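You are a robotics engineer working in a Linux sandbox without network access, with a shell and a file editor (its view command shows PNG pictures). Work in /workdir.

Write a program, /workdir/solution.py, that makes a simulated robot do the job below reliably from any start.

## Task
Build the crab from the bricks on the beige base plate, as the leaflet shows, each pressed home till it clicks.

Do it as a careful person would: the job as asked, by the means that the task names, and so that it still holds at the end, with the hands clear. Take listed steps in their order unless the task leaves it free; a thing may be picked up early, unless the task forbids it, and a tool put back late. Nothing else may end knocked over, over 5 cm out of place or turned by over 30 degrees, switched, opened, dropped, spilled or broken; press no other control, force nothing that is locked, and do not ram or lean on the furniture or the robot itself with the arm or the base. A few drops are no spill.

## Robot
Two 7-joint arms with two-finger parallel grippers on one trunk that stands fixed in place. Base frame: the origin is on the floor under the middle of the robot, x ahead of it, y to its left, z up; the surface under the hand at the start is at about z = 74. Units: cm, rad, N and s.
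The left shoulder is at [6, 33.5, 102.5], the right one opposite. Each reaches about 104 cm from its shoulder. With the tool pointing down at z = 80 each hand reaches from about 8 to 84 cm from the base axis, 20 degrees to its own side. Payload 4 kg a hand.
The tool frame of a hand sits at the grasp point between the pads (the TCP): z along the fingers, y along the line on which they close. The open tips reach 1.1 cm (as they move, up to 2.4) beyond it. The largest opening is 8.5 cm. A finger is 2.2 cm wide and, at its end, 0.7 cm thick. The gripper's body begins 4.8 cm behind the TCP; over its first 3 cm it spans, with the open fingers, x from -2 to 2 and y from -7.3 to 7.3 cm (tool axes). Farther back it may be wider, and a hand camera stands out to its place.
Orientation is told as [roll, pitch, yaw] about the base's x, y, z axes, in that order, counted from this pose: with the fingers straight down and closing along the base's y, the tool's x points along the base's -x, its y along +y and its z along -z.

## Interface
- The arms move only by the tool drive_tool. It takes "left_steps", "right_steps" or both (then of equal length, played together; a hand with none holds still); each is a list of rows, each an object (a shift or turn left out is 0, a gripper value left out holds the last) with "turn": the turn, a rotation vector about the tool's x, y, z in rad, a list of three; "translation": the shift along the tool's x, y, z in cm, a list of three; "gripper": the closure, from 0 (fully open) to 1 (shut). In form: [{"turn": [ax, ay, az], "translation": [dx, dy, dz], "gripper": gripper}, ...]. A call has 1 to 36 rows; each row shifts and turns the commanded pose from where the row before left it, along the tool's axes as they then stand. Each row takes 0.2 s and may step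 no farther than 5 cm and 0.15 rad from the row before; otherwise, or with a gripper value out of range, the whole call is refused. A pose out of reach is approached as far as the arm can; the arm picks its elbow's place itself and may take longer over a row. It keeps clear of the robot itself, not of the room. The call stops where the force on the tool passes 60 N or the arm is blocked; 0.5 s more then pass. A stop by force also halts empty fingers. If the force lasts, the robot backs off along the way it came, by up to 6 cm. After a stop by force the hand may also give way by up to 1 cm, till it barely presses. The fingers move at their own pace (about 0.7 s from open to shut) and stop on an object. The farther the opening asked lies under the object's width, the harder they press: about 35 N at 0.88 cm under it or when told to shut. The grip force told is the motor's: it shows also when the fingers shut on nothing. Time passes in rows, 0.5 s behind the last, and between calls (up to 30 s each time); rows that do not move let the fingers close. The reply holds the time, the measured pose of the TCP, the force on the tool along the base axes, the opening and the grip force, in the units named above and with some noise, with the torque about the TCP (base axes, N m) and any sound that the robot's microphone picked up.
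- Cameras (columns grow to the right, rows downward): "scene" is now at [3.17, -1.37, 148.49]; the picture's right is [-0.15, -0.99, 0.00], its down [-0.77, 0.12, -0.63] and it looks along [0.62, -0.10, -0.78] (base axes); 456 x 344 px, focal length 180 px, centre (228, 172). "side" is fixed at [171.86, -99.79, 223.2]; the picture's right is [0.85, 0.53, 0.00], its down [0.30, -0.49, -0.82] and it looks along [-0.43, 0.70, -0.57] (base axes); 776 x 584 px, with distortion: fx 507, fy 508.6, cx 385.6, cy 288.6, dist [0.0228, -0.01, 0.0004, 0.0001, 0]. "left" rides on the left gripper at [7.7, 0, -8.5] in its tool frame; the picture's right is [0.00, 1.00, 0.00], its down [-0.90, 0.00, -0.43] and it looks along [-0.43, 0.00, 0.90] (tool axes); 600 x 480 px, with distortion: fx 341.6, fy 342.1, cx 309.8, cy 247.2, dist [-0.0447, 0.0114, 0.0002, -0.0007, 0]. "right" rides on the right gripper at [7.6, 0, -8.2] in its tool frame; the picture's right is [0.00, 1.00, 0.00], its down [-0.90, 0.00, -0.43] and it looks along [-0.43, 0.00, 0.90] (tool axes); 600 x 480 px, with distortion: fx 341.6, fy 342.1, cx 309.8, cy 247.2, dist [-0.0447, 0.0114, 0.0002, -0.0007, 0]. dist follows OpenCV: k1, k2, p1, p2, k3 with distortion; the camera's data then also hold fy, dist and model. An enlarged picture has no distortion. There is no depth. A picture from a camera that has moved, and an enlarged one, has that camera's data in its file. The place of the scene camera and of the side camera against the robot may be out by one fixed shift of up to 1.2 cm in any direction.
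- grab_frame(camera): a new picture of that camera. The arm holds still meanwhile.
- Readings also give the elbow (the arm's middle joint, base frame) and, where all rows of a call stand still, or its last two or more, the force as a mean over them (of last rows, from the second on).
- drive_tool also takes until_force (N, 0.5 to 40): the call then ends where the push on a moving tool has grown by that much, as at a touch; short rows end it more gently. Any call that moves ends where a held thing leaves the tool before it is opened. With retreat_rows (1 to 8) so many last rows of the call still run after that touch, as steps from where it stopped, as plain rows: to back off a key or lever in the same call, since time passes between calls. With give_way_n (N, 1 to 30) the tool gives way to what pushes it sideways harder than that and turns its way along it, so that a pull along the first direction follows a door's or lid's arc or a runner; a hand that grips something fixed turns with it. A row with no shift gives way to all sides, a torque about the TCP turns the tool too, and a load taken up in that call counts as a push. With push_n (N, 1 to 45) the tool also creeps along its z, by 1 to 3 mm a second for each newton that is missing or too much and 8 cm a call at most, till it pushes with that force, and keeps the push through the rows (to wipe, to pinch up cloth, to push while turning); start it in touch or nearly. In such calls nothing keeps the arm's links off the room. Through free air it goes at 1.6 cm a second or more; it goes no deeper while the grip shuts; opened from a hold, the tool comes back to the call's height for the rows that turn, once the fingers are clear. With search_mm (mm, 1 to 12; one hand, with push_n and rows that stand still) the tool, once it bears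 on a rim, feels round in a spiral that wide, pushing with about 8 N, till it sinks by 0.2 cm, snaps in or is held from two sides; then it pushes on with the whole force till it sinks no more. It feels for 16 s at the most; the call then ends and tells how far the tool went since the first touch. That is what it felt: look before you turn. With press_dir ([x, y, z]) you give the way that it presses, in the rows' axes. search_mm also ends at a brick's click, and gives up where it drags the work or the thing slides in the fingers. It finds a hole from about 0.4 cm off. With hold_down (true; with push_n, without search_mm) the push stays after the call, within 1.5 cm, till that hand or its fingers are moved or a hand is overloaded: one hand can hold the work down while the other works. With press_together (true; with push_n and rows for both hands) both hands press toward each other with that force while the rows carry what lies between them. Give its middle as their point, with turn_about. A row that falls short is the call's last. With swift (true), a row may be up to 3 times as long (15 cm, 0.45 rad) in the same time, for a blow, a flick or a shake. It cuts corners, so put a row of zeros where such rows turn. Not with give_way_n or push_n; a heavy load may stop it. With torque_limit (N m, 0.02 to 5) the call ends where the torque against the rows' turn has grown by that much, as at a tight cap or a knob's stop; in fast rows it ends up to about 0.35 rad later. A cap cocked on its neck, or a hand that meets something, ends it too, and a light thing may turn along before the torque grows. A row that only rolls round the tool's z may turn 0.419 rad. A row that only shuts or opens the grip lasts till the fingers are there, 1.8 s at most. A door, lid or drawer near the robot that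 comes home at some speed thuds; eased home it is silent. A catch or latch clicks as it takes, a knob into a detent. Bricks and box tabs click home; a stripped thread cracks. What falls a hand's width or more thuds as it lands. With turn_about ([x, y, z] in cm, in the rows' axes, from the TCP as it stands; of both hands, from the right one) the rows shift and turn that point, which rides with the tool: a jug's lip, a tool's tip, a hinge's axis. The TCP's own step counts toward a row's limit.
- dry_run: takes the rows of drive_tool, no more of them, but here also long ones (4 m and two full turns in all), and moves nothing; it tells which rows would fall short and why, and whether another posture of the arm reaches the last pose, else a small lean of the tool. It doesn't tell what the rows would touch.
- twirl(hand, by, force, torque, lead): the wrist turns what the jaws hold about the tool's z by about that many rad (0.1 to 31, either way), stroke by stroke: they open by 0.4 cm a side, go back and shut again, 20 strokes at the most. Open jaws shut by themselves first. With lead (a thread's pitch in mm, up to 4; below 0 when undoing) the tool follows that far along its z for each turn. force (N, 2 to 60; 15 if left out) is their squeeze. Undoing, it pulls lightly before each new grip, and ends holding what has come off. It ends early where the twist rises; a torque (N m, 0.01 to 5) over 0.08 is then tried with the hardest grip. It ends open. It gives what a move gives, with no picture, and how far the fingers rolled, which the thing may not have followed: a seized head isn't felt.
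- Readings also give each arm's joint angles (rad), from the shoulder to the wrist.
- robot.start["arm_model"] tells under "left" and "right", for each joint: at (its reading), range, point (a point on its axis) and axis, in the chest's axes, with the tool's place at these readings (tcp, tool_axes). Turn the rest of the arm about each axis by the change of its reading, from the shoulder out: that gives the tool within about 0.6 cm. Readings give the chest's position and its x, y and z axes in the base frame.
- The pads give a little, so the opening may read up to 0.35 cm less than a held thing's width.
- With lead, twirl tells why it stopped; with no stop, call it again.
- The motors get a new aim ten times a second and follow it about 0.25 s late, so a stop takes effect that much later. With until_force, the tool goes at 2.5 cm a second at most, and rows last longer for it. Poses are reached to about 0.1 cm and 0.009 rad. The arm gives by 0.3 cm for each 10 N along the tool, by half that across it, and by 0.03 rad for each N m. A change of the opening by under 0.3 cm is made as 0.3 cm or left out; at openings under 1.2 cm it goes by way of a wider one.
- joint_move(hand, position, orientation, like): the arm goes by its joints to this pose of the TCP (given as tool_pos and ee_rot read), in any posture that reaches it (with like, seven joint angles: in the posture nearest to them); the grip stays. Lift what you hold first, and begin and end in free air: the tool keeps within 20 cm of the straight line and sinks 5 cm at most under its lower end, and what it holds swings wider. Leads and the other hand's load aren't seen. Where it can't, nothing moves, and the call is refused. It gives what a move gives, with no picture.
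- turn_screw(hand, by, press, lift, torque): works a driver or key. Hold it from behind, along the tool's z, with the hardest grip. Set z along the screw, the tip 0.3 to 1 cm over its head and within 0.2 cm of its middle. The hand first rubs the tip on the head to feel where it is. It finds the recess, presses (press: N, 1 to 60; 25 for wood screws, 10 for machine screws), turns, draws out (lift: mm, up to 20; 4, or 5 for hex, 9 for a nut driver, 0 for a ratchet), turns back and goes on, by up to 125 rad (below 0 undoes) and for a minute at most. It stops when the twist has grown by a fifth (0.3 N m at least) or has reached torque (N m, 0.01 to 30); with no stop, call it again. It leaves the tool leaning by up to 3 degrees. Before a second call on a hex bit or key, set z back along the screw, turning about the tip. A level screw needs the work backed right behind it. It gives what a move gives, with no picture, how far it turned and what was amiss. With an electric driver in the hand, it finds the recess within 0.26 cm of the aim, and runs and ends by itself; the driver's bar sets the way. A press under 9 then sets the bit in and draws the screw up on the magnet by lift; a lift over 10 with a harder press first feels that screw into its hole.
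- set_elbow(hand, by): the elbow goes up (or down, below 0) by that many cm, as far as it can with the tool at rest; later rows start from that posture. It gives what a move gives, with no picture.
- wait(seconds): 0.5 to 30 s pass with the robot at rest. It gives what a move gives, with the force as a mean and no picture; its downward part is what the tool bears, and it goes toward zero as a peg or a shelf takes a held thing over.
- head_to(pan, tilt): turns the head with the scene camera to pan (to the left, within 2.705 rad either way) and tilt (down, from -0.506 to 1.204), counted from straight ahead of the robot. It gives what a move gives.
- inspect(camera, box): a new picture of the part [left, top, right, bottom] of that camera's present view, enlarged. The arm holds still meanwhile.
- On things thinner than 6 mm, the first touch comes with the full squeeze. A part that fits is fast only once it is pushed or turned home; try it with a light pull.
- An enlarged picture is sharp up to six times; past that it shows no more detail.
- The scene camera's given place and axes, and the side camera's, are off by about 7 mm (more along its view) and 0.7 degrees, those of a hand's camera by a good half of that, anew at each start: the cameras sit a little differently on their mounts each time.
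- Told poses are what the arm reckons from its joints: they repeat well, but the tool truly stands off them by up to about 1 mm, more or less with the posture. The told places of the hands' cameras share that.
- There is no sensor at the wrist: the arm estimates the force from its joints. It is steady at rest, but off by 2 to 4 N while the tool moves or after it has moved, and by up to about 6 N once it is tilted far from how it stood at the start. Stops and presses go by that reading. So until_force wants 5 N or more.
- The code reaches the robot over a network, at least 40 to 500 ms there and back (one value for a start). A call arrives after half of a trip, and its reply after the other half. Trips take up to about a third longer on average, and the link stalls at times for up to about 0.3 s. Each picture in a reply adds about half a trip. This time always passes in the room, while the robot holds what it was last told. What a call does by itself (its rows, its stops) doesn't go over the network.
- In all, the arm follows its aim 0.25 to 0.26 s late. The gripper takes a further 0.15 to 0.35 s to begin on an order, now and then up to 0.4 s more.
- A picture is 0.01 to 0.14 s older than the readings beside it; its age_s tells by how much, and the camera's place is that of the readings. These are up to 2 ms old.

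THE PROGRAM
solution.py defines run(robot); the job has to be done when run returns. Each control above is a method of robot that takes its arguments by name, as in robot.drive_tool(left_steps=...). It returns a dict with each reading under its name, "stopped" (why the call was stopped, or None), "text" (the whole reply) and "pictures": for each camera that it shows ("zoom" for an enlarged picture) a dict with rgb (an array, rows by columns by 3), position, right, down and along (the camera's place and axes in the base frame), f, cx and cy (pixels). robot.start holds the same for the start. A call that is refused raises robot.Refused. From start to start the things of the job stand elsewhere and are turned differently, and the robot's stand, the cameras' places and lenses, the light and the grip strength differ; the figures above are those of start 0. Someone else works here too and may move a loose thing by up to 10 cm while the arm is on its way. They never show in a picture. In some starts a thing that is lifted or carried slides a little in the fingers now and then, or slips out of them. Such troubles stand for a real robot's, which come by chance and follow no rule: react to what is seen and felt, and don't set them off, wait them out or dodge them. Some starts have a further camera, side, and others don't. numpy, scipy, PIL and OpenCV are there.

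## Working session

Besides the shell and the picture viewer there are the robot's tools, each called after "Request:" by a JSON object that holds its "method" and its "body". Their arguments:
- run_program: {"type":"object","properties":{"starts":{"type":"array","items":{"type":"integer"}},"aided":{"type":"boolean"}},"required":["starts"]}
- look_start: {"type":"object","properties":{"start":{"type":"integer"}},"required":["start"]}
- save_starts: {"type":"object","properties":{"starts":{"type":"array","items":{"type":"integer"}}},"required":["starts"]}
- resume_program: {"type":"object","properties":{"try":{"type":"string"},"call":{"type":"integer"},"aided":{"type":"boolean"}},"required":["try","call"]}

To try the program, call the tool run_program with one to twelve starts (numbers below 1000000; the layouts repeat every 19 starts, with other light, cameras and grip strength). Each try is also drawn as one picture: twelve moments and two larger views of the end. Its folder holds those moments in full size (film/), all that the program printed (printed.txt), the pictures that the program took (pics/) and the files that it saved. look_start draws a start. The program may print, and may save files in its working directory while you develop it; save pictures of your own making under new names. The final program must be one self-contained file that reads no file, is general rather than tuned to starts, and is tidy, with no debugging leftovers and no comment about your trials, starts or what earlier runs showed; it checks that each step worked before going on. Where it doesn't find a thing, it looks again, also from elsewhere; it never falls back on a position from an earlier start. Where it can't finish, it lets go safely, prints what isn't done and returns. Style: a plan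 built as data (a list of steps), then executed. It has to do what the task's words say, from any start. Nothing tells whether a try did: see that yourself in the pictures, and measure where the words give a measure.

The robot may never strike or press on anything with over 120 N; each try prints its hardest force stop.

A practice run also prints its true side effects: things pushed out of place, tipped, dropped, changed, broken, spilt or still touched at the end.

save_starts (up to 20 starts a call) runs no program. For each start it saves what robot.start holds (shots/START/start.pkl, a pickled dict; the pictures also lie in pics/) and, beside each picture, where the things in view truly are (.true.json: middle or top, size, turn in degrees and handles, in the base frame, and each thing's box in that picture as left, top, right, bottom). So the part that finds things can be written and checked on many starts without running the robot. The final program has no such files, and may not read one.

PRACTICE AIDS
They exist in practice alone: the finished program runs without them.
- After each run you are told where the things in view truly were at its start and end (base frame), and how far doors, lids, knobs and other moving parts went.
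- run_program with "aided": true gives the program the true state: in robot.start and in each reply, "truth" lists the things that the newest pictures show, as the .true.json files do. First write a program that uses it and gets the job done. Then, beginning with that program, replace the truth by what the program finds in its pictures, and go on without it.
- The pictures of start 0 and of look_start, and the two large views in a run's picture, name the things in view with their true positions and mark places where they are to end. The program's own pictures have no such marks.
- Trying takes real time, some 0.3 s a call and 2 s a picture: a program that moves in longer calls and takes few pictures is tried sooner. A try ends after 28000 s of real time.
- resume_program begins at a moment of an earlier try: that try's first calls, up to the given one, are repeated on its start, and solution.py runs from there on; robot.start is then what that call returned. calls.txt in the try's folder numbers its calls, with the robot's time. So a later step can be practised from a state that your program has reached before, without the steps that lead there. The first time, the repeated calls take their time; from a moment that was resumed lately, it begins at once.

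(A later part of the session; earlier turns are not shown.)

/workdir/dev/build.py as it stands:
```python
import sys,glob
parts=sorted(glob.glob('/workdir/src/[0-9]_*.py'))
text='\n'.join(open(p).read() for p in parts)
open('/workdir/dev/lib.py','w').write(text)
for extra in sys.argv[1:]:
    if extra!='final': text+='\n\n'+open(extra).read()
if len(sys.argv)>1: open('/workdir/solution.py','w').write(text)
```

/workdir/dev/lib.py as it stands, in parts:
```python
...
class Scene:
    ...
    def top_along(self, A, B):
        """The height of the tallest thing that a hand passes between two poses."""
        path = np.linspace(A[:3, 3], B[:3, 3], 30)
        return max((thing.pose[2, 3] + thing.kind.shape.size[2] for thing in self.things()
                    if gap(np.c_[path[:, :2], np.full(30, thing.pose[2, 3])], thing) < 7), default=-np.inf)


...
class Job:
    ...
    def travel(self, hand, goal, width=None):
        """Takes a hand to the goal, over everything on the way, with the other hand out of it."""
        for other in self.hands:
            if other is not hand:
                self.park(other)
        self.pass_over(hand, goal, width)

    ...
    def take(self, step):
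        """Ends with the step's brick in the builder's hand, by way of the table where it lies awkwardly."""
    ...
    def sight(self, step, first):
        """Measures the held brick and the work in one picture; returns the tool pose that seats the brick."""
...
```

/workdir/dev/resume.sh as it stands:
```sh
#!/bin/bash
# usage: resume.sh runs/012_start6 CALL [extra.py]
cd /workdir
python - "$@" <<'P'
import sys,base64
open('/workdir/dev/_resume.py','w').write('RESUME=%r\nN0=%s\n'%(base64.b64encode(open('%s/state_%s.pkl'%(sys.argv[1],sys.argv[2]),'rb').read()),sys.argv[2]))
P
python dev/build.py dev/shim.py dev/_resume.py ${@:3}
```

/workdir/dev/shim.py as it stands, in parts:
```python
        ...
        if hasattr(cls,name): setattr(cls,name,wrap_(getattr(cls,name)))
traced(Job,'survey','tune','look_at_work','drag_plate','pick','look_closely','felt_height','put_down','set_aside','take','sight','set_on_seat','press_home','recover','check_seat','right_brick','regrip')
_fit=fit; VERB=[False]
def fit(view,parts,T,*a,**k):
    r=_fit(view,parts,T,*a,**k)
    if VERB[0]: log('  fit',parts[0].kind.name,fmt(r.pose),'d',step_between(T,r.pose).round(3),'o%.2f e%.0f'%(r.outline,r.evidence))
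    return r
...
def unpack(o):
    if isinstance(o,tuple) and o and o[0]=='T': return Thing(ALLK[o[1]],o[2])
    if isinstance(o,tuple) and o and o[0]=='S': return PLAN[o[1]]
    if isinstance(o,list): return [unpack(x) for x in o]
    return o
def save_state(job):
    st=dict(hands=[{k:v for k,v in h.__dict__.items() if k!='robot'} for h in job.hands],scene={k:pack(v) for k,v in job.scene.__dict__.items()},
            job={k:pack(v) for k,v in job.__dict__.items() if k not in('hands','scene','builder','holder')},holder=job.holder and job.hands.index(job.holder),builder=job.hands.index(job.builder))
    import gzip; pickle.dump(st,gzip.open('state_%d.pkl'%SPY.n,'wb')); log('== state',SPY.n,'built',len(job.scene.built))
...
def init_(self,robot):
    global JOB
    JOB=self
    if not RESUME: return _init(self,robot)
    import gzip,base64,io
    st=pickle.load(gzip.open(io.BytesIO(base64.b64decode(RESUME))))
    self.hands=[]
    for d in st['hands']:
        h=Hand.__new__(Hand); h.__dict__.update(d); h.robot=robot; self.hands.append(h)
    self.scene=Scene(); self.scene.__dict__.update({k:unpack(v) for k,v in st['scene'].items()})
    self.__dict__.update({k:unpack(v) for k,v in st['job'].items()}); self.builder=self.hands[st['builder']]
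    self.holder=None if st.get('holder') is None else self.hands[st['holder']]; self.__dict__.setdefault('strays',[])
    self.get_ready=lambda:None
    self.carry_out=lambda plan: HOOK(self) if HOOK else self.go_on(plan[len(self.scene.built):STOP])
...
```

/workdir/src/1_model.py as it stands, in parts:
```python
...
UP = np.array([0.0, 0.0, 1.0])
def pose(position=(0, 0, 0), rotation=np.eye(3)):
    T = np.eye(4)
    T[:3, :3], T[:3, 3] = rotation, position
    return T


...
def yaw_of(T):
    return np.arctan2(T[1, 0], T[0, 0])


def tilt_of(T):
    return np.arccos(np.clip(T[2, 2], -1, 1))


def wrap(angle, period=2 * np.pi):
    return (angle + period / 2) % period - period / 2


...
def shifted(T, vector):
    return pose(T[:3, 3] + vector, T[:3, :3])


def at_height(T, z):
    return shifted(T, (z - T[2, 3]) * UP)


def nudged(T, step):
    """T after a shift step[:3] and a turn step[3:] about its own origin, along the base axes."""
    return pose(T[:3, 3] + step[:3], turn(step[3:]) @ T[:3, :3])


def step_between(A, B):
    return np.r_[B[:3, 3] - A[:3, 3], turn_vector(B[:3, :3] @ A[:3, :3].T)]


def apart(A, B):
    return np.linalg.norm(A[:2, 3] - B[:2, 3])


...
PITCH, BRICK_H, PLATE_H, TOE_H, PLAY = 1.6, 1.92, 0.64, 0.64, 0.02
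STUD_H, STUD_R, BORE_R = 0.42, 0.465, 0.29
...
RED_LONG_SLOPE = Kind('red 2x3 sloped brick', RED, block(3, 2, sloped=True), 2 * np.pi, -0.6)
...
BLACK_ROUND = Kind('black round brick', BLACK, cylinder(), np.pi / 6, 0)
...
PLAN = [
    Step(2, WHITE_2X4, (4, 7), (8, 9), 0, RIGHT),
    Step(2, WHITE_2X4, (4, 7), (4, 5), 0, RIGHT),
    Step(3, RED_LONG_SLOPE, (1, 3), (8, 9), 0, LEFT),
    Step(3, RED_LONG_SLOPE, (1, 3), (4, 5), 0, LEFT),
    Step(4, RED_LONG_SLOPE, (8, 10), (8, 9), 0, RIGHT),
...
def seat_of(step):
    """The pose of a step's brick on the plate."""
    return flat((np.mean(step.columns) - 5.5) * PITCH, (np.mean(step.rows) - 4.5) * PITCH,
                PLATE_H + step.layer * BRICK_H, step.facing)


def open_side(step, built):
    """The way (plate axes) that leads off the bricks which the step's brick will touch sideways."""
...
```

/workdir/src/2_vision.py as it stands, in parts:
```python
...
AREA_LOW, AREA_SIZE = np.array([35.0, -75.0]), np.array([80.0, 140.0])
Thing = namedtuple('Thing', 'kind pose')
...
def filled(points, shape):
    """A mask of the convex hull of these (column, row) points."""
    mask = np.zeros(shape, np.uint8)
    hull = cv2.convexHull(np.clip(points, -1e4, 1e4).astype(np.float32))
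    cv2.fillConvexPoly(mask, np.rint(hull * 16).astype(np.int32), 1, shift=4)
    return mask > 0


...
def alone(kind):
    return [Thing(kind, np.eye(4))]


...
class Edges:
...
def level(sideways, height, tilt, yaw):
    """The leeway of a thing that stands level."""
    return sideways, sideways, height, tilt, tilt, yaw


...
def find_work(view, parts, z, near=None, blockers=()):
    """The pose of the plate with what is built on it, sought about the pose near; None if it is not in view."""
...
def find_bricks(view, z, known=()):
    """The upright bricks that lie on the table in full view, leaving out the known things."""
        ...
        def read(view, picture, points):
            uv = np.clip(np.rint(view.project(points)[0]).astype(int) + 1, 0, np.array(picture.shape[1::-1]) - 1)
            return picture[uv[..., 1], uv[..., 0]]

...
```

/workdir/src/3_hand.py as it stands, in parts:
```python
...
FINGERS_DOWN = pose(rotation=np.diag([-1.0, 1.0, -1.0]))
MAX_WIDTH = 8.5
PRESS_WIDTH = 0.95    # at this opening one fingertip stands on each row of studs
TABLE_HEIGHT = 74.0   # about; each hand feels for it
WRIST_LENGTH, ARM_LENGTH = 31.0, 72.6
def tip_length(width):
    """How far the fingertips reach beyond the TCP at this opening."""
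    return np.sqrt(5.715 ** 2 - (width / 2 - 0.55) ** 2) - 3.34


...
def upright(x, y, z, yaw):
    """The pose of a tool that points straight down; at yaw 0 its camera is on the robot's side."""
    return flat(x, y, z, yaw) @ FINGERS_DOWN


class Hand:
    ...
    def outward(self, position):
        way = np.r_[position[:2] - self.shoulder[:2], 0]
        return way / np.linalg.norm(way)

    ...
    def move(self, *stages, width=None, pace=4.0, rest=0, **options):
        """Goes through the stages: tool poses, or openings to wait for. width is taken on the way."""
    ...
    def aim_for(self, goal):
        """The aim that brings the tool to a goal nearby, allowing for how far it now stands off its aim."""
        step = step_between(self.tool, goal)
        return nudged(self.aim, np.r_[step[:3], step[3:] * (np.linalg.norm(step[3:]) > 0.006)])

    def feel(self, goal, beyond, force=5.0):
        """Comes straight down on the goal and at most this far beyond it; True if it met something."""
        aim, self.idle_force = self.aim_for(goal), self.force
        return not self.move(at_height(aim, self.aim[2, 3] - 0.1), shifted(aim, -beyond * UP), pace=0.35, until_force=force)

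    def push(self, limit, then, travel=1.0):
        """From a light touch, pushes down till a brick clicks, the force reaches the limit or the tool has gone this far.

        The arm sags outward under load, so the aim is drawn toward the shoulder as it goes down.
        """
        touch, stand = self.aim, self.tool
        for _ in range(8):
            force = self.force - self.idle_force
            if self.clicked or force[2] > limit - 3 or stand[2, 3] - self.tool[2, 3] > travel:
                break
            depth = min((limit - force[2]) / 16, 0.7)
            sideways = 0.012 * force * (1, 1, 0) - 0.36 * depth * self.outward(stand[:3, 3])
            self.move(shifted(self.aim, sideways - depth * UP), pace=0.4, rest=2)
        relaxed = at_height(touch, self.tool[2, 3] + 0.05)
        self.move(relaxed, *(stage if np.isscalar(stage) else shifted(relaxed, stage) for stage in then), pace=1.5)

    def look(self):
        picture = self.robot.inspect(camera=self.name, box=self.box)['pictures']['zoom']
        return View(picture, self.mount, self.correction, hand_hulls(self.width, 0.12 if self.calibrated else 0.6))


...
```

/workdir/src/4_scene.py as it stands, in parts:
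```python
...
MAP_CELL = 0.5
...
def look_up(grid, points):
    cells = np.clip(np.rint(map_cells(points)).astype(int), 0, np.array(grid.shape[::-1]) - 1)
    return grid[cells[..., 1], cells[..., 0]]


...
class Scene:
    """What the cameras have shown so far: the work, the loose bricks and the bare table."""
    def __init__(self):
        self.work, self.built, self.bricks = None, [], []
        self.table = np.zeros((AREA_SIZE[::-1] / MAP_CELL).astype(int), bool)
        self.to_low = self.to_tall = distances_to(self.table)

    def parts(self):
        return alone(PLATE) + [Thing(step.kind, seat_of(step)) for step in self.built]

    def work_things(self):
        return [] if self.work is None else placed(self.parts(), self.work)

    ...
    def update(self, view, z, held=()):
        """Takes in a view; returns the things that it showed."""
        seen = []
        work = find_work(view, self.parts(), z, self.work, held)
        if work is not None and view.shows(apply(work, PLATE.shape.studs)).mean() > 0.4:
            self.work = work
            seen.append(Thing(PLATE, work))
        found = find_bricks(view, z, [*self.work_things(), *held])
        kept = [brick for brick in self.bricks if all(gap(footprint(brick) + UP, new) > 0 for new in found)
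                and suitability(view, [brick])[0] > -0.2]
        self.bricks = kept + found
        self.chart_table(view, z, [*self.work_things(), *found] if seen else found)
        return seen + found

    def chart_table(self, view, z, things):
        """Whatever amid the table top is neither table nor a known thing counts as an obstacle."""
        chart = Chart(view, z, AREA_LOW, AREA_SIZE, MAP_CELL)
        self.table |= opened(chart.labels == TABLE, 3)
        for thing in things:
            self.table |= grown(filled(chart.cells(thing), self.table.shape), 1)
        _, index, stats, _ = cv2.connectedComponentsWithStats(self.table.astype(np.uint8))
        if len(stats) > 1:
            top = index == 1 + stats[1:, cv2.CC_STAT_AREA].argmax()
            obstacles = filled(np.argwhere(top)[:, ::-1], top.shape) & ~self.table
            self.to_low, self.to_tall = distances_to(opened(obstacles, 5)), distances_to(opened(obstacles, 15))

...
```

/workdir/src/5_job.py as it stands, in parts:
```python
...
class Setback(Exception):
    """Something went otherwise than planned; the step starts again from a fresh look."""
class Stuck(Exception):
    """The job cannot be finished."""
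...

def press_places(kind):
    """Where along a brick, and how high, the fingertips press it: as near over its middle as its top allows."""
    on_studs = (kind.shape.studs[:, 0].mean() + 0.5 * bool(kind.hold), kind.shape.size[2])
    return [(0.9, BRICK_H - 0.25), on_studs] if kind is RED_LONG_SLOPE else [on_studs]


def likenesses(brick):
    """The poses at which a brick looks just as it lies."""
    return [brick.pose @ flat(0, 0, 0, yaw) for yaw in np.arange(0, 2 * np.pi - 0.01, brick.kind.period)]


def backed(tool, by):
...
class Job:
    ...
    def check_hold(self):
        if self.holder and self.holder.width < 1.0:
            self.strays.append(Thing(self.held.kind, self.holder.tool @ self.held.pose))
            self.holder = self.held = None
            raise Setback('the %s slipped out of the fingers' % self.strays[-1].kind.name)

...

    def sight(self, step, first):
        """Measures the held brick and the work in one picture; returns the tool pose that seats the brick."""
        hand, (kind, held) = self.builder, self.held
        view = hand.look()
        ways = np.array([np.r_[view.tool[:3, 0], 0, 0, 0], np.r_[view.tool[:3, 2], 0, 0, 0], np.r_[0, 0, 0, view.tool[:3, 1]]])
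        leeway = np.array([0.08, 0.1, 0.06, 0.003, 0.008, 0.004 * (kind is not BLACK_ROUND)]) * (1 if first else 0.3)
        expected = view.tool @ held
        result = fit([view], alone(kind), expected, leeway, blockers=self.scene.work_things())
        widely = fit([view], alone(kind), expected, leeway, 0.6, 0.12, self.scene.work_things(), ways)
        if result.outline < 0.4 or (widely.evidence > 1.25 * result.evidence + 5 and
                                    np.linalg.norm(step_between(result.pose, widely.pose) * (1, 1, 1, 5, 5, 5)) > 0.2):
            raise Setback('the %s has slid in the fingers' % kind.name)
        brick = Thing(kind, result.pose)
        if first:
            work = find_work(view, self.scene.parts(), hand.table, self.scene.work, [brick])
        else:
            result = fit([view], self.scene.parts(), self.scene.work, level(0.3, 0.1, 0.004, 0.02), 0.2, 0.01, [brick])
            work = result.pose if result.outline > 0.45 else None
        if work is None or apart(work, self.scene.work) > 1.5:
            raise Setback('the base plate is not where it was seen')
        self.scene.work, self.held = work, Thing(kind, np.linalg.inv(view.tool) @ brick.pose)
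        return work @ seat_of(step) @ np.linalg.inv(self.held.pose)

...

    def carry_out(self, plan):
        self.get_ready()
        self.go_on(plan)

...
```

```bash
cd /workdir; grep -i -B6 -A6 "search" runs/007_start6/log.txt | cut -c1-700 | head -50; grep -n -i -B8 -A8 "search" runs/007_start6/solution.py | head -60; cat runs/015_start6/calls.txt | sed -n 160,170p | cut -c1-200
```

```text
 19.1 [64.34, -11.18, 78.31] [0.002, 0.0, -1.534] F [-0.1, 0.3, 1.0] w 3.16 25.8  
search 36.3 [64.3, -11.35, 78.02] [0.0, 0.004, -1.552] F [-2.6, -2.6, 7.5] w 3.16 25.5  ['the right tool went since the first touch: [-0.08, -0.19, -0.08]']
[{'name': 'beige base plate', 'centre': [65.7, -11.0, 74.5], 'size': [19.2, 16.0, 1.1], 'yaw': -88.0, 'tilt': 0, 'foot_top_z': [74.0, 75.1]}, {'name': 'red two-by-six brick', 'centre': [64.3, -11.3, 76.2], 'size': [9.6, 3.2, 2.3], 'yaw': -89.0, 'tilt': 0, 'foot_top_z': [75.0, 77.4]}]
push 39.0 [64.71, -11.02, 77.25] [0.032, 0.007, -1.537] F [-10.5, -4.3, 44.6] w 3.16 26.2  
 42.7 [64.26, -11.33, 79.02] [-0.004, 0.002, -1.538] F [-1.4, -0.2, 0.6] w 4.67 0.1  
[{'name': 'beige base plate', 'centre': [65.7, -10.8, 74.5], 'size': [19.2, 16.0, 1.1], 'yaw': -88.0, 'tilt': 0, 'foot_top_z': [74.0, 75.1]}, {'name': 'red two-by-six brick', 'centre': [64.4, -11.1, 76.2], 'size': [9.6, 3.2, 2.3], 'yaw': -88.0, 'tilt': 0, 'foot_top_z': [75.0, 77.4]}]
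65-def yawR(deg,pitch=0): return rot_of([0,pitch,np.radians(deg)])
66-def near(truth,name,xy):
67-    return min([t for t in truth if name in t['name']],key=lambda t:np.hypot(t['centre'][0]-xy[0],t['centre'][1]-xy[1]))
68-def run(robot):
69-    A=CArm(robot,'right')
70-    R=yawR(-88)
71-    t=np.array([64.35,-11.2])
72-    A.go([*t,78.3],R); A.b()
73:    A.drive([{}]*5,push_n=40,search_mm=4); A.b('search'); A.sync()
74-    r=A.pic((100,140,520,476),tag='in'); log([x for x in r['truth'] if 'six' in x['name'] or 'plate' in x['name']][:2])
75-    A.drive([{}]*10,push_n=45); A.b('push'); A.sync()
76-    A.grip(0.45); A.go(A.p+[0,0,5]); A.b()
77-    r=A.pic(tag='after'); log([x for x in r['truth'] if 'six' in x['name'] or 'plate' in x['name']][:2])
160 300.3 s inspect
161 302.7 s drive_tool
162 304.5 s drive_tool
163 306.2 s drive_tool
164 309.1 s drive_tool
165 309.2 s inspect
166 311.3 s drive_tool
167 311.4 s inspect
168 313.1 s drive_tool
169 314.4 s drive_tool
170 315.8 s drive_tool
```

```bash
cd /workdir; cat > dev/_hook.py <<'E'
def HOOK(job):
    self=job; step=PLAN[4]; hand=job.builder
    job.take(step)
    seat = self.scene.work @ seat_of(step)
    tool = seat @ np.linalg.inv(self.held.pose)
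    rise = (self.scene.top_along(seat, seat) + 1.0 - seat[2, 3]) * UP
    self.travel(hand, shifted(tool, rise))
    aside = 0.2 * self.scene.work[:3, :3] @ open_side(step, self.scene.built)
    aim = hand.aim_for(shifted(self.sight(step, True), aside))
    hand.move(shifted(aim, rise - 0.2 * UP), shifted(aim, (STUD_H + 0.6) * UP), pace=0.5, until_force=8)
    tool=self.sight(step,False)
    off=np.array([0.35,0,0])
    hand.feel(shifted(tool,off),0.2)
    hand.move(shifted(hand.aim,-0.15*UP),rest=2)
    for k in range(6):
        hand.move(shifted(hand.aim,(-0.11,0,0)),rest=2)
        self.sight(step,False)
E
dev/resume.sh runs/015_start6 158 dev/_hook.py
```

```text
(no output)
```

Request:
{"method": "resume_program", "body": {"try": "015_start6", "call": 158}}

```text
start 6: the program ran to its end; ended at 322 s after 23 calls; force stops 0; side effects: toy crab is still touched; picture: runs/016_start6/film.png
truly, at the start (base frame, cm): beige base plate middle [65.8, -11.0, 74.5], turned -88.0 degrees; white two-by-four brick middle [71.2, 27.8, 75.2], turned 85.0 degrees; white two-by-four brick middle [71.7, 11.1, 75.2], turned -91.0 degrees; red two-by-three sloped brick middle [58.9, -38.6, 75.2], turned -101.0 degrees; red two-by-three sloped brick middle [78.0, 18.7, 75.2], turned -94.0 degrees; red two-by-three sloped brick middle [78.4, -26.3, 75.2], turned 104.0 degrees; red two-by-three sloped brick middle [65.2, -38.9, 75.2], turned -76.0 degrees; orange two-by-four brick middle [84.6, 10.0, 75.2], turned -57.0 degrees; orange two-by-four brick middle [57.3, 6.2, 75.2], turned 61.0 degrees; orange two-by-two sloped brick middle [59.6, -28.0, 75.2], turned 64.0 degrees; orange two-by-two sloped brick middle [71.1, 19.7, 75.2], turned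 -98.0 degrees; red two-by-six brick middle [72.0, -31.1, 75.2], turned -91.0 degrees; red two-by-six brick middle [66.5, -28.0, 75.2], turned -94.0 degrees; red two-by-six brick middle [64.9, 14.6, 75.2], turned -75.0 degrees; red two-by-four brick middle [86.7, 20.2, 75.2], turned 107.0 degrees; red two-by-four sloped brick middle [63.8, 29.2, 75.2], turned 4.0 degrees
truly, at the end (base frame, cm): beige base plate middle [60.7, -9.7, 74.5], turned -92.0 degrees; white two-by-four brick middle [67.1, -9.9, 75.8], turned -92.0 degrees; white two-by-four brick middle [60.7, -9.7, 75.8], turned 88.0 degrees; red two-by-three sloped brick middle [67.3, -4.3, 75.8], turned 88.0 degrees; red two-by-three sloped brick middle [78.0, 18.7, 75.2], turned -94.0 degrees; red two-by-three sloped brick middle [66.9, -15.5, 76.1], turned -92.0 degrees; red two-by-three sloped brick middle [60.9, -4.1, 75.8], turned 88.0 degrees; orange two-by-four brick middle [84.6, 10.0, 75.2], turned -57.0 degrees; orange two-by-four brick middle [57.3, 6.2, 75.2], turned 61.0 degrees; orange two-by-two sloped brick middle [59.6, -28.0, 75.2], turned 64.0 degrees; orange two-by-two sloped brick middle [71.1, 19.7, 75.2], turned -98.0 degrees; red two-by-six brick middle [72.0, -31.1, 75.2], turned -91.0 degrees; red two-by-six brick middle [66.5, -28.0, 75.2], turned -94.0 degrees; red two-by-six brick middle [64.9, 14.6, 75.2], turned -75.0 degrees; red two-by-four brick middle [86.7, 20.2, 75.2], turned 107.0 degrees; red two-by-four sloped brick middle [63.8, 29.2, 75.2], turned 4.0 degrees
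```

```bash
cd /workdir; dev/S 164 220 runs/016_start6 | cut -c1-200
```

```text
.164 309 r 12 [67.22 -15.01 81.09] [.005 .009 -1.604] F [-1.5 -.4 .1] w 3.16 25.7
 fit red 2x3 sloped (67.21 -15.58 78.08 y-91.9 t.3) d [.049 -.134 .011 -.004 0. 0. ] o.61 e39
 fit red 2x3 sloped (67.21 -15.58 78.08 y-91.9 t.3) d [.049 -.134 .011 -.004 0. 0. ] o.61 e39
 fit beige base plate (60.97 -9.66 73.96 y-91.9 t.2) d [-.007 -.233 -.033 -.001 .002 0. ] o.73 e986
 fit beige base plate (60.97 -9.66 73.96 y-91.9 t.2) d [-0. -0. -0. 0. 0. 0.] o.73 e985
< sight (67.16 -14.80 77.59 y88.1 t.2)
.166 311 r 6 [67.15 -15.0 78.54] [-.005 -.002 -1.602] F [-2.0 -.7 1.1] w 3.16 25.0
 fit red 2x3 sloped (67.13 -15.60 75.54 y-91.8 t.5) d [0. .003 -.002 -0. 0. -0. ] o.58 e31
 fit red 2x3 sloped (67.13 -15.60 75.54 y-91.8 t.5) d [-0. .003 -.002 -0. 0. -0. ] o.58 e31
 fit beige base plate (60.99 -9.66 73.97 y-91.9 t.1) d [.014 -.002 .006 -0. -0. 0. ] o.76 e730
< sight (67.17 -14.81 77.60 y88.1 t.2)
.168 313 r 5 [67.57 -14.79 78.05] [-.003 -.002 -1.602] F [.1 -.4 1.5] w 3.16 25.0 touch
.169 314 r 3 [67.58 -14.79 78.05] [-.003 -.002 -1.602] F [.1 -.3 3.2] w 3.16 25.9
.170 315 r 3 [67.57 -14.78 78.04] [-.002 -.003 -1.602] F [1.2 -.2 4.2] w 3.16 25.9
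 fit red 2x3 sloped (67.52 -15.41 75.04 y-91.8 t.5) d [-.001 -.003 -.001 -0. 0. 0. ] o.57 e31
 fit red 2x3 sloped (67.52 -15.41 75.04 y-91.8 t.5) d [-.001 -.003 -.001 -0. 0. 0. ] o.57 e31
 fit beige base plate (60.99 -9.63 73.98 y-91.8 t.1) d [.009 .034 .012 0. 0. .002] o.74 e686
< sight (67.19 -14.76 77.61 y88.2 t.2)
.172 317 r 3 [67.44 -14.8 78.03] [-.002 -.003 -1.602] F [1.5 .2 4.1] w 3.16 25.6
 fit red 2x3 sloped (67.45 -15.39 75.05 y-91.8 t.5) d [.002 -.001 -.001 -0. 0. 0. ] o.60 e32
 fit red 2x3 sloped (67.45 -15.39 75.05 y-91.8 t.5) d [.002 -.001 -.001 -0. 0. 0. ] o.60 e32
 fit beige base plate (61.02 -9.61 73.99 y-91.8 t.1) d [.024 .024 .009 0. 0. -0. ] o.73 e678
< sight (67.21 -14.74 77.62 y88.2 t.2)
.174 318 r 3 [67.23 -14.79 77.94] [-.004 -.002 -1.602] F [.3 .9 2.8] w 3.16 25.9
 fit red 2x3 sloped (67.21 -15.41 74.94 y-91.8 t.5) d [.001 -0. 0. -0. 0. -0. ] o.64 e34
 fit red 2x3 sloped (67.21 -15.41 74.94 y-91.8 t.5) d [.001 -0. 0. -0. 0. -0. ] o.64 e34
 fit beige base plate (60.99 -9.59 73.97 y-92.0 t.1) d [-.032 .017 -.019 -0. -0. -.002] o.75 e702
< sight (67.17 -14.74 77.60 y88.0 t.2)
.176 320 r 3 [67.14 -14.8 77.94] [-.002 -.002 -1.604] F [.3 .9 2.1] w 3.16 26.1
 fit red 2x3 sloped (67.13 -15.41 74.92 y-91.9 t.4) d [.001 -.001 0. -0. -0. -0. ] o.62 e33
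 fit red 2x3 sloped (67.13 -15.41 74.92 y-91.9 t.4) d [.001 -.001 0. -0. -0. -0. ] o.62 e33
 fit beige base plate (60.91 -9.58 73.96 y-92.0 t.2) d [-.078 .011 -.011 0. 0. -.001] o.75 e692
< sight (67.08 -14.73 77.59 y88.0 t.2)
.178 321 r 3 [67.02 -14.78 77.93] [-.002 -.002 -1.604] F [.2 .8 2.4] w 3.16 26.0
 fit red 2x3 sloped (67.02 -15.39 74.93 y-91.9 t.4) d [-.001 0. -0. -0. 0. -0. ] o.62 e33
 fit red 2x3 sloped (67.02 -15.39 74.93 y-91.9 t.4) d [-.001 0. -0. -0. 0. -0. ] o.62 e32
 fit beige base plate (60.80 -9.56 73.97 y-92.0 t.2) d [-.105 .017 .009 0. 0. -.001] o.74 e686
< sight (66.98 -14.72 77.60 y87.9 t.2)
.180 322 r 3 [66.92 -14.8 77.94] [-.002 -.002 -1.604] F [.5 .4 1.8] w 3.16 25.6
 fit red 2x3 sloped (66.90 -15.41 74.94 y-91.9 t.4) d [0. -.001 0. -0. -0. -0. ] o.62 e34
 fit red 2x3 sloped (66.90 -15.40 74.94 y-91.9 t.4) d [0. -.001 0. -0. 0. -0. ] o.62 e34
 fit beige base plate (60.68 -9.57 73.97 y-92.0 t.1) d [-.121 -.012 .008 -0. -0. 0. ] o.76 e706
< sight (66.86 -14.73 77.61 y88.0 t.2)
end #181 336s real cpu 2
```

```bash
cd /workdir
python - <<'E'
import re
p='src/3_hand.py'; s=open(p).read()
a=s.index('    def push(self'); b=s.index('    def look(self)')
s=s[:a]+'''    def loaded(self, aim, depth):
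        """The aim lowered against a support, and drawn back by as much as the arm then sags and leans outward."""
        out = self.outward(aim[:3, 3])
        return nudged(aim, -depth * np.r_[UP + 0.39 * out, 0.012 * np.cross(out, UP)])

    def push(self, limit, then, travel=1.0):
        """From a light touch, pushes down till a brick clicks, the force reaches the limit or the tool has gone this far."""
        touch, stand = self.aim, self.tool
        for _ in range(9):
            force, drift = self.force - self.idle_force, step_between(stand, self.tool)
            if self.clicked or force[2] > limit - 3 or -drift[2] > travel:
                break
            steer = np.r_[0.01 * force[:2] - 0.4 * drift[:2], 0, -0.5 * drift[3:5], 0]
            self.move(self.loaded(nudged(self.aim, steer), min((limit - force[2]) / 14, 0.7)), pace=0.4, rest=2)
        relaxed = at_height(touch, self.tool[2, 3] + 0.05)
        self.move(relaxed, *(stage if np.isscalar(stage) else shifted(relaxed, stage) for stage in then), pace=1.5, rest=1)

'''+s[b:]
s=s.replace("PRESS_WIDTH = 0.95    # at this opening one fingertip stands on each row of studs\n","")
open(p,'w').write(s)

p='src/5_job.py'; s=open(p).read()
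s=s.replace('PRESS_WIDTH','0')
a=s.index('def press_places'); b=s.index('def likenesses')
s=s[:a]+'''def press_places(kind):
    """Where the shut fingertips press a brick (its axes): over its middle first, then toward either end."""
    x, y, top = kind.shape.size
    if kind is RED_LONG_SLOPE:
        return [(1.1, 0, BRICK_H - 0.33), (1.8, 0, BRICK_H - 0.61), (-1.4, 0, top)]
    middle = np.array([kind.shape.studs[:, 0].mean() / 2, 0, top])
    along = np.array([x - PITCH, 0, 0] if x > y else [0, y - PITCH, 0]).clip(0)
    return [middle, middle + along, middle - along]


'''+s[b:]
a=s.index('    def sight(self'); b=s.index('    def carry_out')
s=s[:a]+'''    def sight_held(self, view, known):
        """Measures how the brick sits in the fingers, where it may have slid since it was last seen."""
        kind, expected = self.held.kind, view.tool @ self.held.pose
        x, y, z = view.tool[:3, :3].T
        ways = np.array([np.r_[x, 0, 0, 0], np.r_[z, 0, 0, 0], np.r_[0, 0, 0, y]])
        spins = kind is not BLACK_ROUND
        leeway = np.array([0.08, 0.1, 0.06, 0.003, 0.008, 0.004 * spins]) * (0.3 if known else 1)
        result = fit([view], alone(kind), expected, leeway, blockers=self.scene.work_things())
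        slid = fit([view], alone(kind), expected, (0.2, 0.15, 0.4, 0.005, 0.08, 0.005 * spins), 0.8, 0.15, self.scene.work_things(), ways)
        if slid.evidence > result.evidence + 0.15 * abs(result.evidence) + 5:
            result = slid
        self.held = Thing(kind, np.linalg.inv(view.tool) @ result.pose)
        if result.outline < 0.45 or tilt_of(FINGERS_DOWN @ self.held.pose) > 0.12:
            raise Setback('the %s has slid in the fingers' % kind.name)
        return Thing(kind, result.pose)

    def sight(self, step, known=True):
        """Measures the held brick and the work in one picture; returns the tool pose that seats the brick."""
        hand = self.builder
        view = hand.look()
        brick = self.sight_held(view, known)
        if known:
            result = fit([view], self.scene.parts(), self.scene.work, level(0.3, 0.1, 0.004, 0.02), 0.5, 0.025, [brick])
            work = result.pose if result.outline > 0.45 else None
        else:
            work = find_work(view, self.scene.parts(), hand.table, self.scene.work, [brick])
        if work is None or apart(work, self.scene.work) > 1.5:
            raise Setback('the base plate is not where it was seen')
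        self.scene.work = work
        return work @ seat_of(step) @ np.linalg.inv(self.held.pose)

    def lower_to_seat(self, step):
        """Brings the held brick just over its studs, a little clear of its neighbours."""
        hand = self.builder
        seat = self.scene.work @ seat_of(step)
        rise = (self.scene.top_along(seat, seat) + 1.2 - seat[2, 3]) * UP
        self.travel(hand, shifted(seat @ np.linalg.inv(self.held.pose), rise))
        aside = 0.25 * self.scene.work[:3, :3] @ open_side(step, self.scene.built)
        aim = hand.aim_for(shifted(self.sight(step, known=False), aside))
        if not hand.move(shifted(aim, rise - 0.3 * UP), shifted(aim, (STUD_H + 0.6) * UP), pace=0.5, until_force=8):
            self.check_hold()
            raise Setback('the %s met something over its seat' % step.kind.name)

    def find_studs(self, step):
        """Slides the held brick lightly round on the stud tops till it sinks in, and so takes the plate along."""
        hand = self.builder
        for radii in ((0.14, 0.24), (0.1, 0.2, 0.32), (0.16, 0.28, 0.42)):
            tool = self.sight(step)
            hand.feel(tool, 0.2)
            self.check_hold()
            centre = hand.loaded(hand.aim_for(at_height(tool, hand.tool[2, 3])), 0.35)
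            hand.move(centre, *(shifted(centre, (r * np.cos(a), r * np.sin(a), 0)) for r in radii for a in np.arange(8) * np.pi / 4), rest=1)
            self.check_hold()
            tool = self.sight(step)
            if hand.clicked or (apart(hand.tool, tool) < 0.13 and hand.tool[2, 3] - tool[2, 3] < STUD_H + 0.1):
                return
            hand.move(shifted(hand.aim, UP), rest=1)
        raise Setback('the %s does not find its studs' % step.kind.name)

    def press(self, step, place):
        """Presses on a place of the brick with the shut fingertips."""
        hand = self.builder
        seat = self.scene.work @ seat_of(step)
        spin = np.pi * (abs(wrap(yaw_of(hand.aim @ FINGERS_DOWN) - yaw_of(seat))) > np.pi / 2)
        tool = seat @ upright(*(place + tip_length(0) * UP), spin)
        hand.move(0, shifted(tool, 1.3 * UP), rest=1)
        hand.feel(tool, 0.4)
        hand.push(54, then=(2 * UP, 6.0, 3 * UP))

    def check_seat(self, step):
        """How far the brick stands off its seat, along and about the seat's axes; None if it is not there."""
        view = self.builder.look()
        work = find_work(view, [*self.scene.parts(), Thing(step.kind, seat_of(step))], self.builder.table, self.scene.work)
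        if work is None:
            return None
        self.scene.work, seat = work, work @ seat_of(step)
        leeway = level(0.3, 0.3, 0.05, 0.05 * (step.kind is not BLACK_ROUND))
        result = fit([view], alone(step.kind), seat, leeway, 0.25, 0.03, self.scene.work_things())
        return step_between(np.eye(4), np.linalg.inv(seat) @ result.pose) if result.outline > 0.4 else None

    def build(self, step):
        hand = self.builder
        self.take(step)
        self.lower_to_seat(step)
        hand.clicked = False
        self.find_studs(step)
        self.holder = self.held = None
        hand.push(8 if step.by_studs else 30, then=(hand.width + 0.9, 2.5 * UP, max(hand.width + 0.9, 6.0), 5 * UP), travel=0.4)
        for place in [*press_places(step.kind) * 2, None]:
            offset = self.check_seat(step)
            if hand.clicked:
                break
            if place is None:
                raise Stuck('no click')
            self.press(step, place)
        self.scene.built.append(step)

'''+s[b:]
open(p,'w').write(s)

p='src/4_scene.py'; s=open(p).read()
s=s.replace('''        found = find_bricks(view, z, [*self.work_things(), *held])
''','''        self.chart_table(view, z, self.work_things() if seen else [])
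        found = [brick for brick in find_bricks(view, z, [*self.work_things(), *held]) if look_up(self.top, brick.pose[:3, 3])]
''').replace('''        self.chart_table(view, z, [*self.work_things(), *found] if seen else found)
''','''        self.chart_table(view, z, found)
''').replace('''        self.table = np.zeros((AREA_SIZE[::-1] / MAP_CELL).astype(int), bool)
''','''        self.table = np.zeros((AREA_SIZE[::-1] / MAP_CELL).astype(int), bool)    # seen bare, or under a known thing
        self.top = self.table.copy()                                             # all within the table's edges
''').replace('''            top = index == 1 + stats[1:, cv2.CC_STAT_AREA].argmax()
            obstacles = filled(np.argwhere(top)[:, ::-1], top.shape) & ~self.table
''','''            self.top = filled(np.argwhere(index == 1 + stats[1:, cv2.CC_STAT_AREA].argmax())[:, ::-1], index.shape)
            obstacles = self.top & ~self.table
''')
open(p,'w').write(s)
p='dev/shim.py'; s=open(p).read()
s=s.replace("'set_on_seat','press_home',","'lower_to_seat','find_studs','press',")
s=s.replace("self.scene=Scene(); self.scene.__dict__.update({k:unpack(v) for k,v in st['scene'].items()})","self.scene=Scene(); self.scene.__dict__.update({k:unpack(v) for k,v in st['scene'].items()})\n    if 'top' not in st['scene']: self.scene.top=self.scene.table.copy()")
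open(p,'w').write(s)
E
grep -n "tip_length(0)\|width=0\|hand_points(0)\|, 0)" src/5_job.py | head -20; dev/resume.sh runs/015_start6 158
```

```text
137:        place = place - hand.outward(place) * max(np.linalg.norm((place - hand.shoulder)[:2]) - 63, 0)
175:            self.travel(hand, shifted(T, hand.outward(place) * min(hand.slack(T) - 1, 0)))
220:        merit = np.minimum(look_up(room, spots), 6) - np.maximum(farthest - 66, 0) - 0.01 * farthest
221:        return Thing(HAND_OVER, flat(*spots[merit.argmax()], self.builder.table, 0))
226:        way = (goal - self.scene.work)[:3, 3] * (1, 1, 0)
231:                top = thing.pose @ upright(0, 0, thing.kind.shape.size[2] + tip_length(0), spin)
232:                grip = leaned(hand, Grip(top, thing.pose, 0))
234:                        self.scene.clearance(apply(shifted(grip.tool, 0.5 * UP), hand_points(0)), hand.table) > 0.2:
239:        self.travel(hand, shifted(tool, 0.8 * UP), width=0)
272:                 if not (brick.kind.hold and slide > 0)] + [(np.pi / 2, 0), (-np.pi / 2, 0)] * bool(ends)
314:        top = at_height(grip.tool, grip.brick[2, 3] + BRICK_H + STUD_H + tip_length(0))
315:        hand.move(shifted(top, 0.7 * UP), width=0, rest=2)
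335:        squaring = np.cross(across, (0, 1, 0)) * (1 if hand.width < grip.width + 0.1 else 0.5)
337:        self.holder, self.held = hand, Thing(kind, shifted(held, (0, -apply(held, kind.shape.size * UP / 2)[1], 0)))
343:        fingers = [apply(T, hand_points(w + FINGER_PLAY)) for T, w in ((hold, width), hold_pose(held.kind, 0))]
352:            merit = np.minimum(margin, 2.5) - 0.02 * detour - 0.1 * np.maximum(farthest - 66, 0)
417:            self.travel(hand, shifted(T, hand.outward(place) * min(hand.slack(T) - 1, 0)), width=MAX_WIDTH)
490:            hand.move(centre, *(shifted(centre, (r * np.cos(a), r * np.sin(a), 0)) for r in radii for a in np.arange(8) * np.pi / 4), rest=1)
503:        tool = seat @ upright(*(place + tip_length(0) * UP), spin)
```

Request:
{"method": "resume_program", "body": {"try": "015_start6", "call": 158}}

```text
start 6: the program ran to its end; ended at 299 s after 0 calls; force stops 0; side effects: none; picture: runs/017_start6/film.png
truly, at the start (base frame, cm): beige base plate middle [65.8, -11.0, 74.5], turned -88.0 degrees; white two-by-four brick middle [71.2, 27.8, 75.2], turned 85.0 degrees; white two-by-four brick middle [71.7, 11.1, 75.2], turned -91.0 degrees; red two-by-three sloped brick middle [58.9, -38.6, 75.2], turned -101.0 degrees; red two-by-three sloped brick middle [78.0, 18.7, 75.2], turned -94.0 degrees; red two-by-three sloped brick middle [78.4, -26.3, 75.2], turned 104.0 degrees; red two-by-three sloped brick middle [65.2, -38.9, 75.2], turned -76.0 degrees; orange two-by-four brick middle [84.6, 10.0, 75.2], turned -57.0 degrees; orange two-by-four brick middle [57.3, 6.2, 75.2], turned 61.0 degrees; orange two-by-two sloped brick middle [59.6, -28.0, 75.2], turned 64.0 degrees; orange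 two-by-two sloped brick middle [71.1, 19.7, 75.2], turned -98.0 degrees; red two-by-six brick middle [72.0, -31.1, 75.2], turned -91.0 degrees; red two-by-six brick middle [66.5, -28.0, 75.2], turned -94.0 degrees; red two-by-six brick middle [64.9, 14.6, 75.2], turned -75.0 degrees; red two-by-four brick middle [86.7, 20.2, 75.2], turned 107.0 degrees; red two-by-four sloped brick middle [63.8, 29.2, 75.2], turned 4.0 degrees
truly, at the end (base frame, cm): beige base plate middle [61.0, -9.8, 74.5], turned -92.0 degrees; white two-by-four brick middle [67.4, -10.0, 75.8], turned -92.0 degrees; white two-by-four brick middle [61.0, -9.8, 75.8], turned 88.0 degrees; red two-by-three sloped brick middle [67.6, -4.4, 75.8], turned 88.0 degrees; red two-by-three sloped brick middle [78.0, 18.7, 75.2], turned -94.0 degrees; red two-by-three sloped brick middle [53.0, -26.0, 75.2], turned -30.0 degrees; red two-by-three sloped brick middle [61.2, -4.2, 75.8], turned 88.0 degrees; orange two-by-four brick middle [84.6, 10.0, 75.2], turned -57.0 degrees; orange two-by-four brick middle [57.3, 6.2, 75.2], turned 61.0 degrees; orange two-by-two sloped brick middle [59.6, -28.0, 75.2], turned 64.0 degrees; orange two-by-two sloped brick middle [71.1, 19.7, 75.2], turned -98.0 degrees; red two-by-six brick middle [72.0, -31.1, 75.2], turned -91.0 degrees; red two-by-six brick middle [66.5, -28.0, 75.2], turned -94.0 degrees; red two-by-six brick middle [64.9, 14.6, 75.2], turned -75.0 degrees; red two-by-four brick middle [86.7, 20.2, 75.2], turned 107.0 degrees; red two-by-four sloped brick middle [63.8, 29.2, 75.2], turned 4.0 degrees
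```

```bash
cd /workdir; dev/L | tail -30 | cut -c1-200
```

```text
Traceback (most recent call last):
  File "solution.py", line 1586, in run
    try: _run(SPY)
         ~~~~^^^^^
  File "solution.py", line 1460, in run
    job.carry_out(PLAN)
    ~~~~~~~~~~~~~^^^^^^
  File "solution.py", line 1576, in <lambda>
    self.carry_out=lambda plan: HOOK(self) if HOOK else self.go_on(plan[len(self.scene.built):STOP])
                                                        ~~~~~~~~~~^^^^^^^^^^^^^^^^^^^^^^^^^^^^^^^^^^
  File "solution.py", line 1448, in go_on
    self.lay_out(plan[index:])
    ~~~~~~~~~~~~^^^^^^^^^^^^^^
  File "solution.py", line 1559, in lay_
    save_state(self); return _lay(self,*a)
    ~~~~~~~~~~^^^^^^
  File "solution.py", line 1549, in save_state
    import gzip; pickle.dump(st,gzip.open('state_%d.pkl'%SPY.n,'wb')); log('== state',SPY.n,'built',len(job.scene.built))
                 ~~~~~~~~~~~^^^^^^^^^^^^^^^^^^^^^^^^^^^^^^^^^^^^^^^^^
AttributeError: Can't get local object 'init_.<locals>.<lambda>'

end #158 1s real, cpu 1
```

```bash
cd /workdir; sed -i "s/if k not in('hands','scene','builder','holder')}/if k not in('hands','scene','builder','holder') and not callable(v)}/" dev/shim.py; dev/resume.sh runs/015_start6 158
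```

```text
(no output)
```

Request:
{"method": "resume_program", "body": {"try": "015_start6", "call": 158}}

```text
start 6: the program ran to its end; ended at 588 s after 170 calls; force stops 0; side effects: none; picture: runs/018_start6/film.png
truly, at the start (base frame, cm): beige base plate middle [65.8, -11.0, 74.5], turned -88.0 degrees; white two-by-four brick middle [71.2, 27.8, 75.2], turned 85.0 degrees; white two-by-four brick middle [71.7, 11.1, 75.2], turned -91.0 degrees; red two-by-three sloped brick middle [58.9, -38.6, 75.2], turned -101.0 degrees; red two-by-three sloped brick middle [78.0, 18.7, 75.2], turned -94.0 degrees; red two-by-three sloped brick middle [78.4, -26.3, 75.2], turned 104.0 degrees; red two-by-three sloped brick middle [65.2, -38.9, 75.2], turned -76.0 degrees; orange two-by-four brick middle [84.6, 10.0, 75.2], turned -57.0 degrees; orange two-by-four brick middle [57.3, 6.2, 75.2], turned 61.0 degrees; orange two-by-two sloped brick middle [59.6, -28.0, 75.2], turned 64.0 degrees; orange two-by-two sloped brick middle [71.1, 19.7, 75.2], turned -98.0 degrees; red two-by-six brick middle [72.0, -31.1, 75.2], turned -91.0 degrees; red two-by-six brick middle [66.5, -28.0, 75.2], turned -94.0 degrees; red two-by-six brick middle [64.9, 14.6, 75.2], turned -75.0 degrees; red two-by-four brick middle [86.7, 20.2, 75.2], turned 107.0 degrees; red two-by-four sloped brick middle [63.8, 29.2, 75.2], turned 4.0 degrees
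truly, at the end (base frame, cm): beige base plate middle [57.3, -13.2, 74.5], turned -83.0 degrees; white two-by-four brick middle [63.7, -12.5, 75.8], turned -83.0 degrees; white two-by-four brick middle [57.3, -13.2, 75.8], turned 97.0 degrees; red two-by-three sloped brick middle [63.0, -6.9, 75.8], turned 97.0 degrees; red two-by-three sloped brick middle [58.0, -18.8, 75.8], turned -83.0 degrees; red two-by-three sloped brick middle [64.3, -18.0, 75.8], turned -83.0 degrees; red two-by-three sloped brick middle [56.7, -7.6, 75.8], turned 97.0 degrees; orange two-by-four brick middle [53.1, -18.5, 75.8], turned 7.0 degrees; orange two-by-four brick middle [52.0, -9.0, 75.8], turned 7.0 degrees; orange two-by-two sloped brick middle [50.4, -9.2, 77.7], turned -173.0 degrees; orange two-by-two sloped brick middle [51.5, -18.7, 77.7], turned -173.0 degrees; red two-by-six brick middle [70.2, -25.6, 75.2], turned -82.0 degrees; red two-by-six brick middle [60.5, -12.8, 77.7], turned 7.0 degrees; red two-by-six brick middle [64.9, 14.6, 75.2], turned -75.0 degrees; red two-by-four brick middle [86.7, 20.2, 75.2], turned 107.0 degrees; red two-by-four sloped brick middle [63.8, 29.2, 75.2], turned 4.0 degrees
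step 4: the base plate is not where it was seen
step 8: the red 2x6 brick slipped out of the fingers
not finished: stray
```

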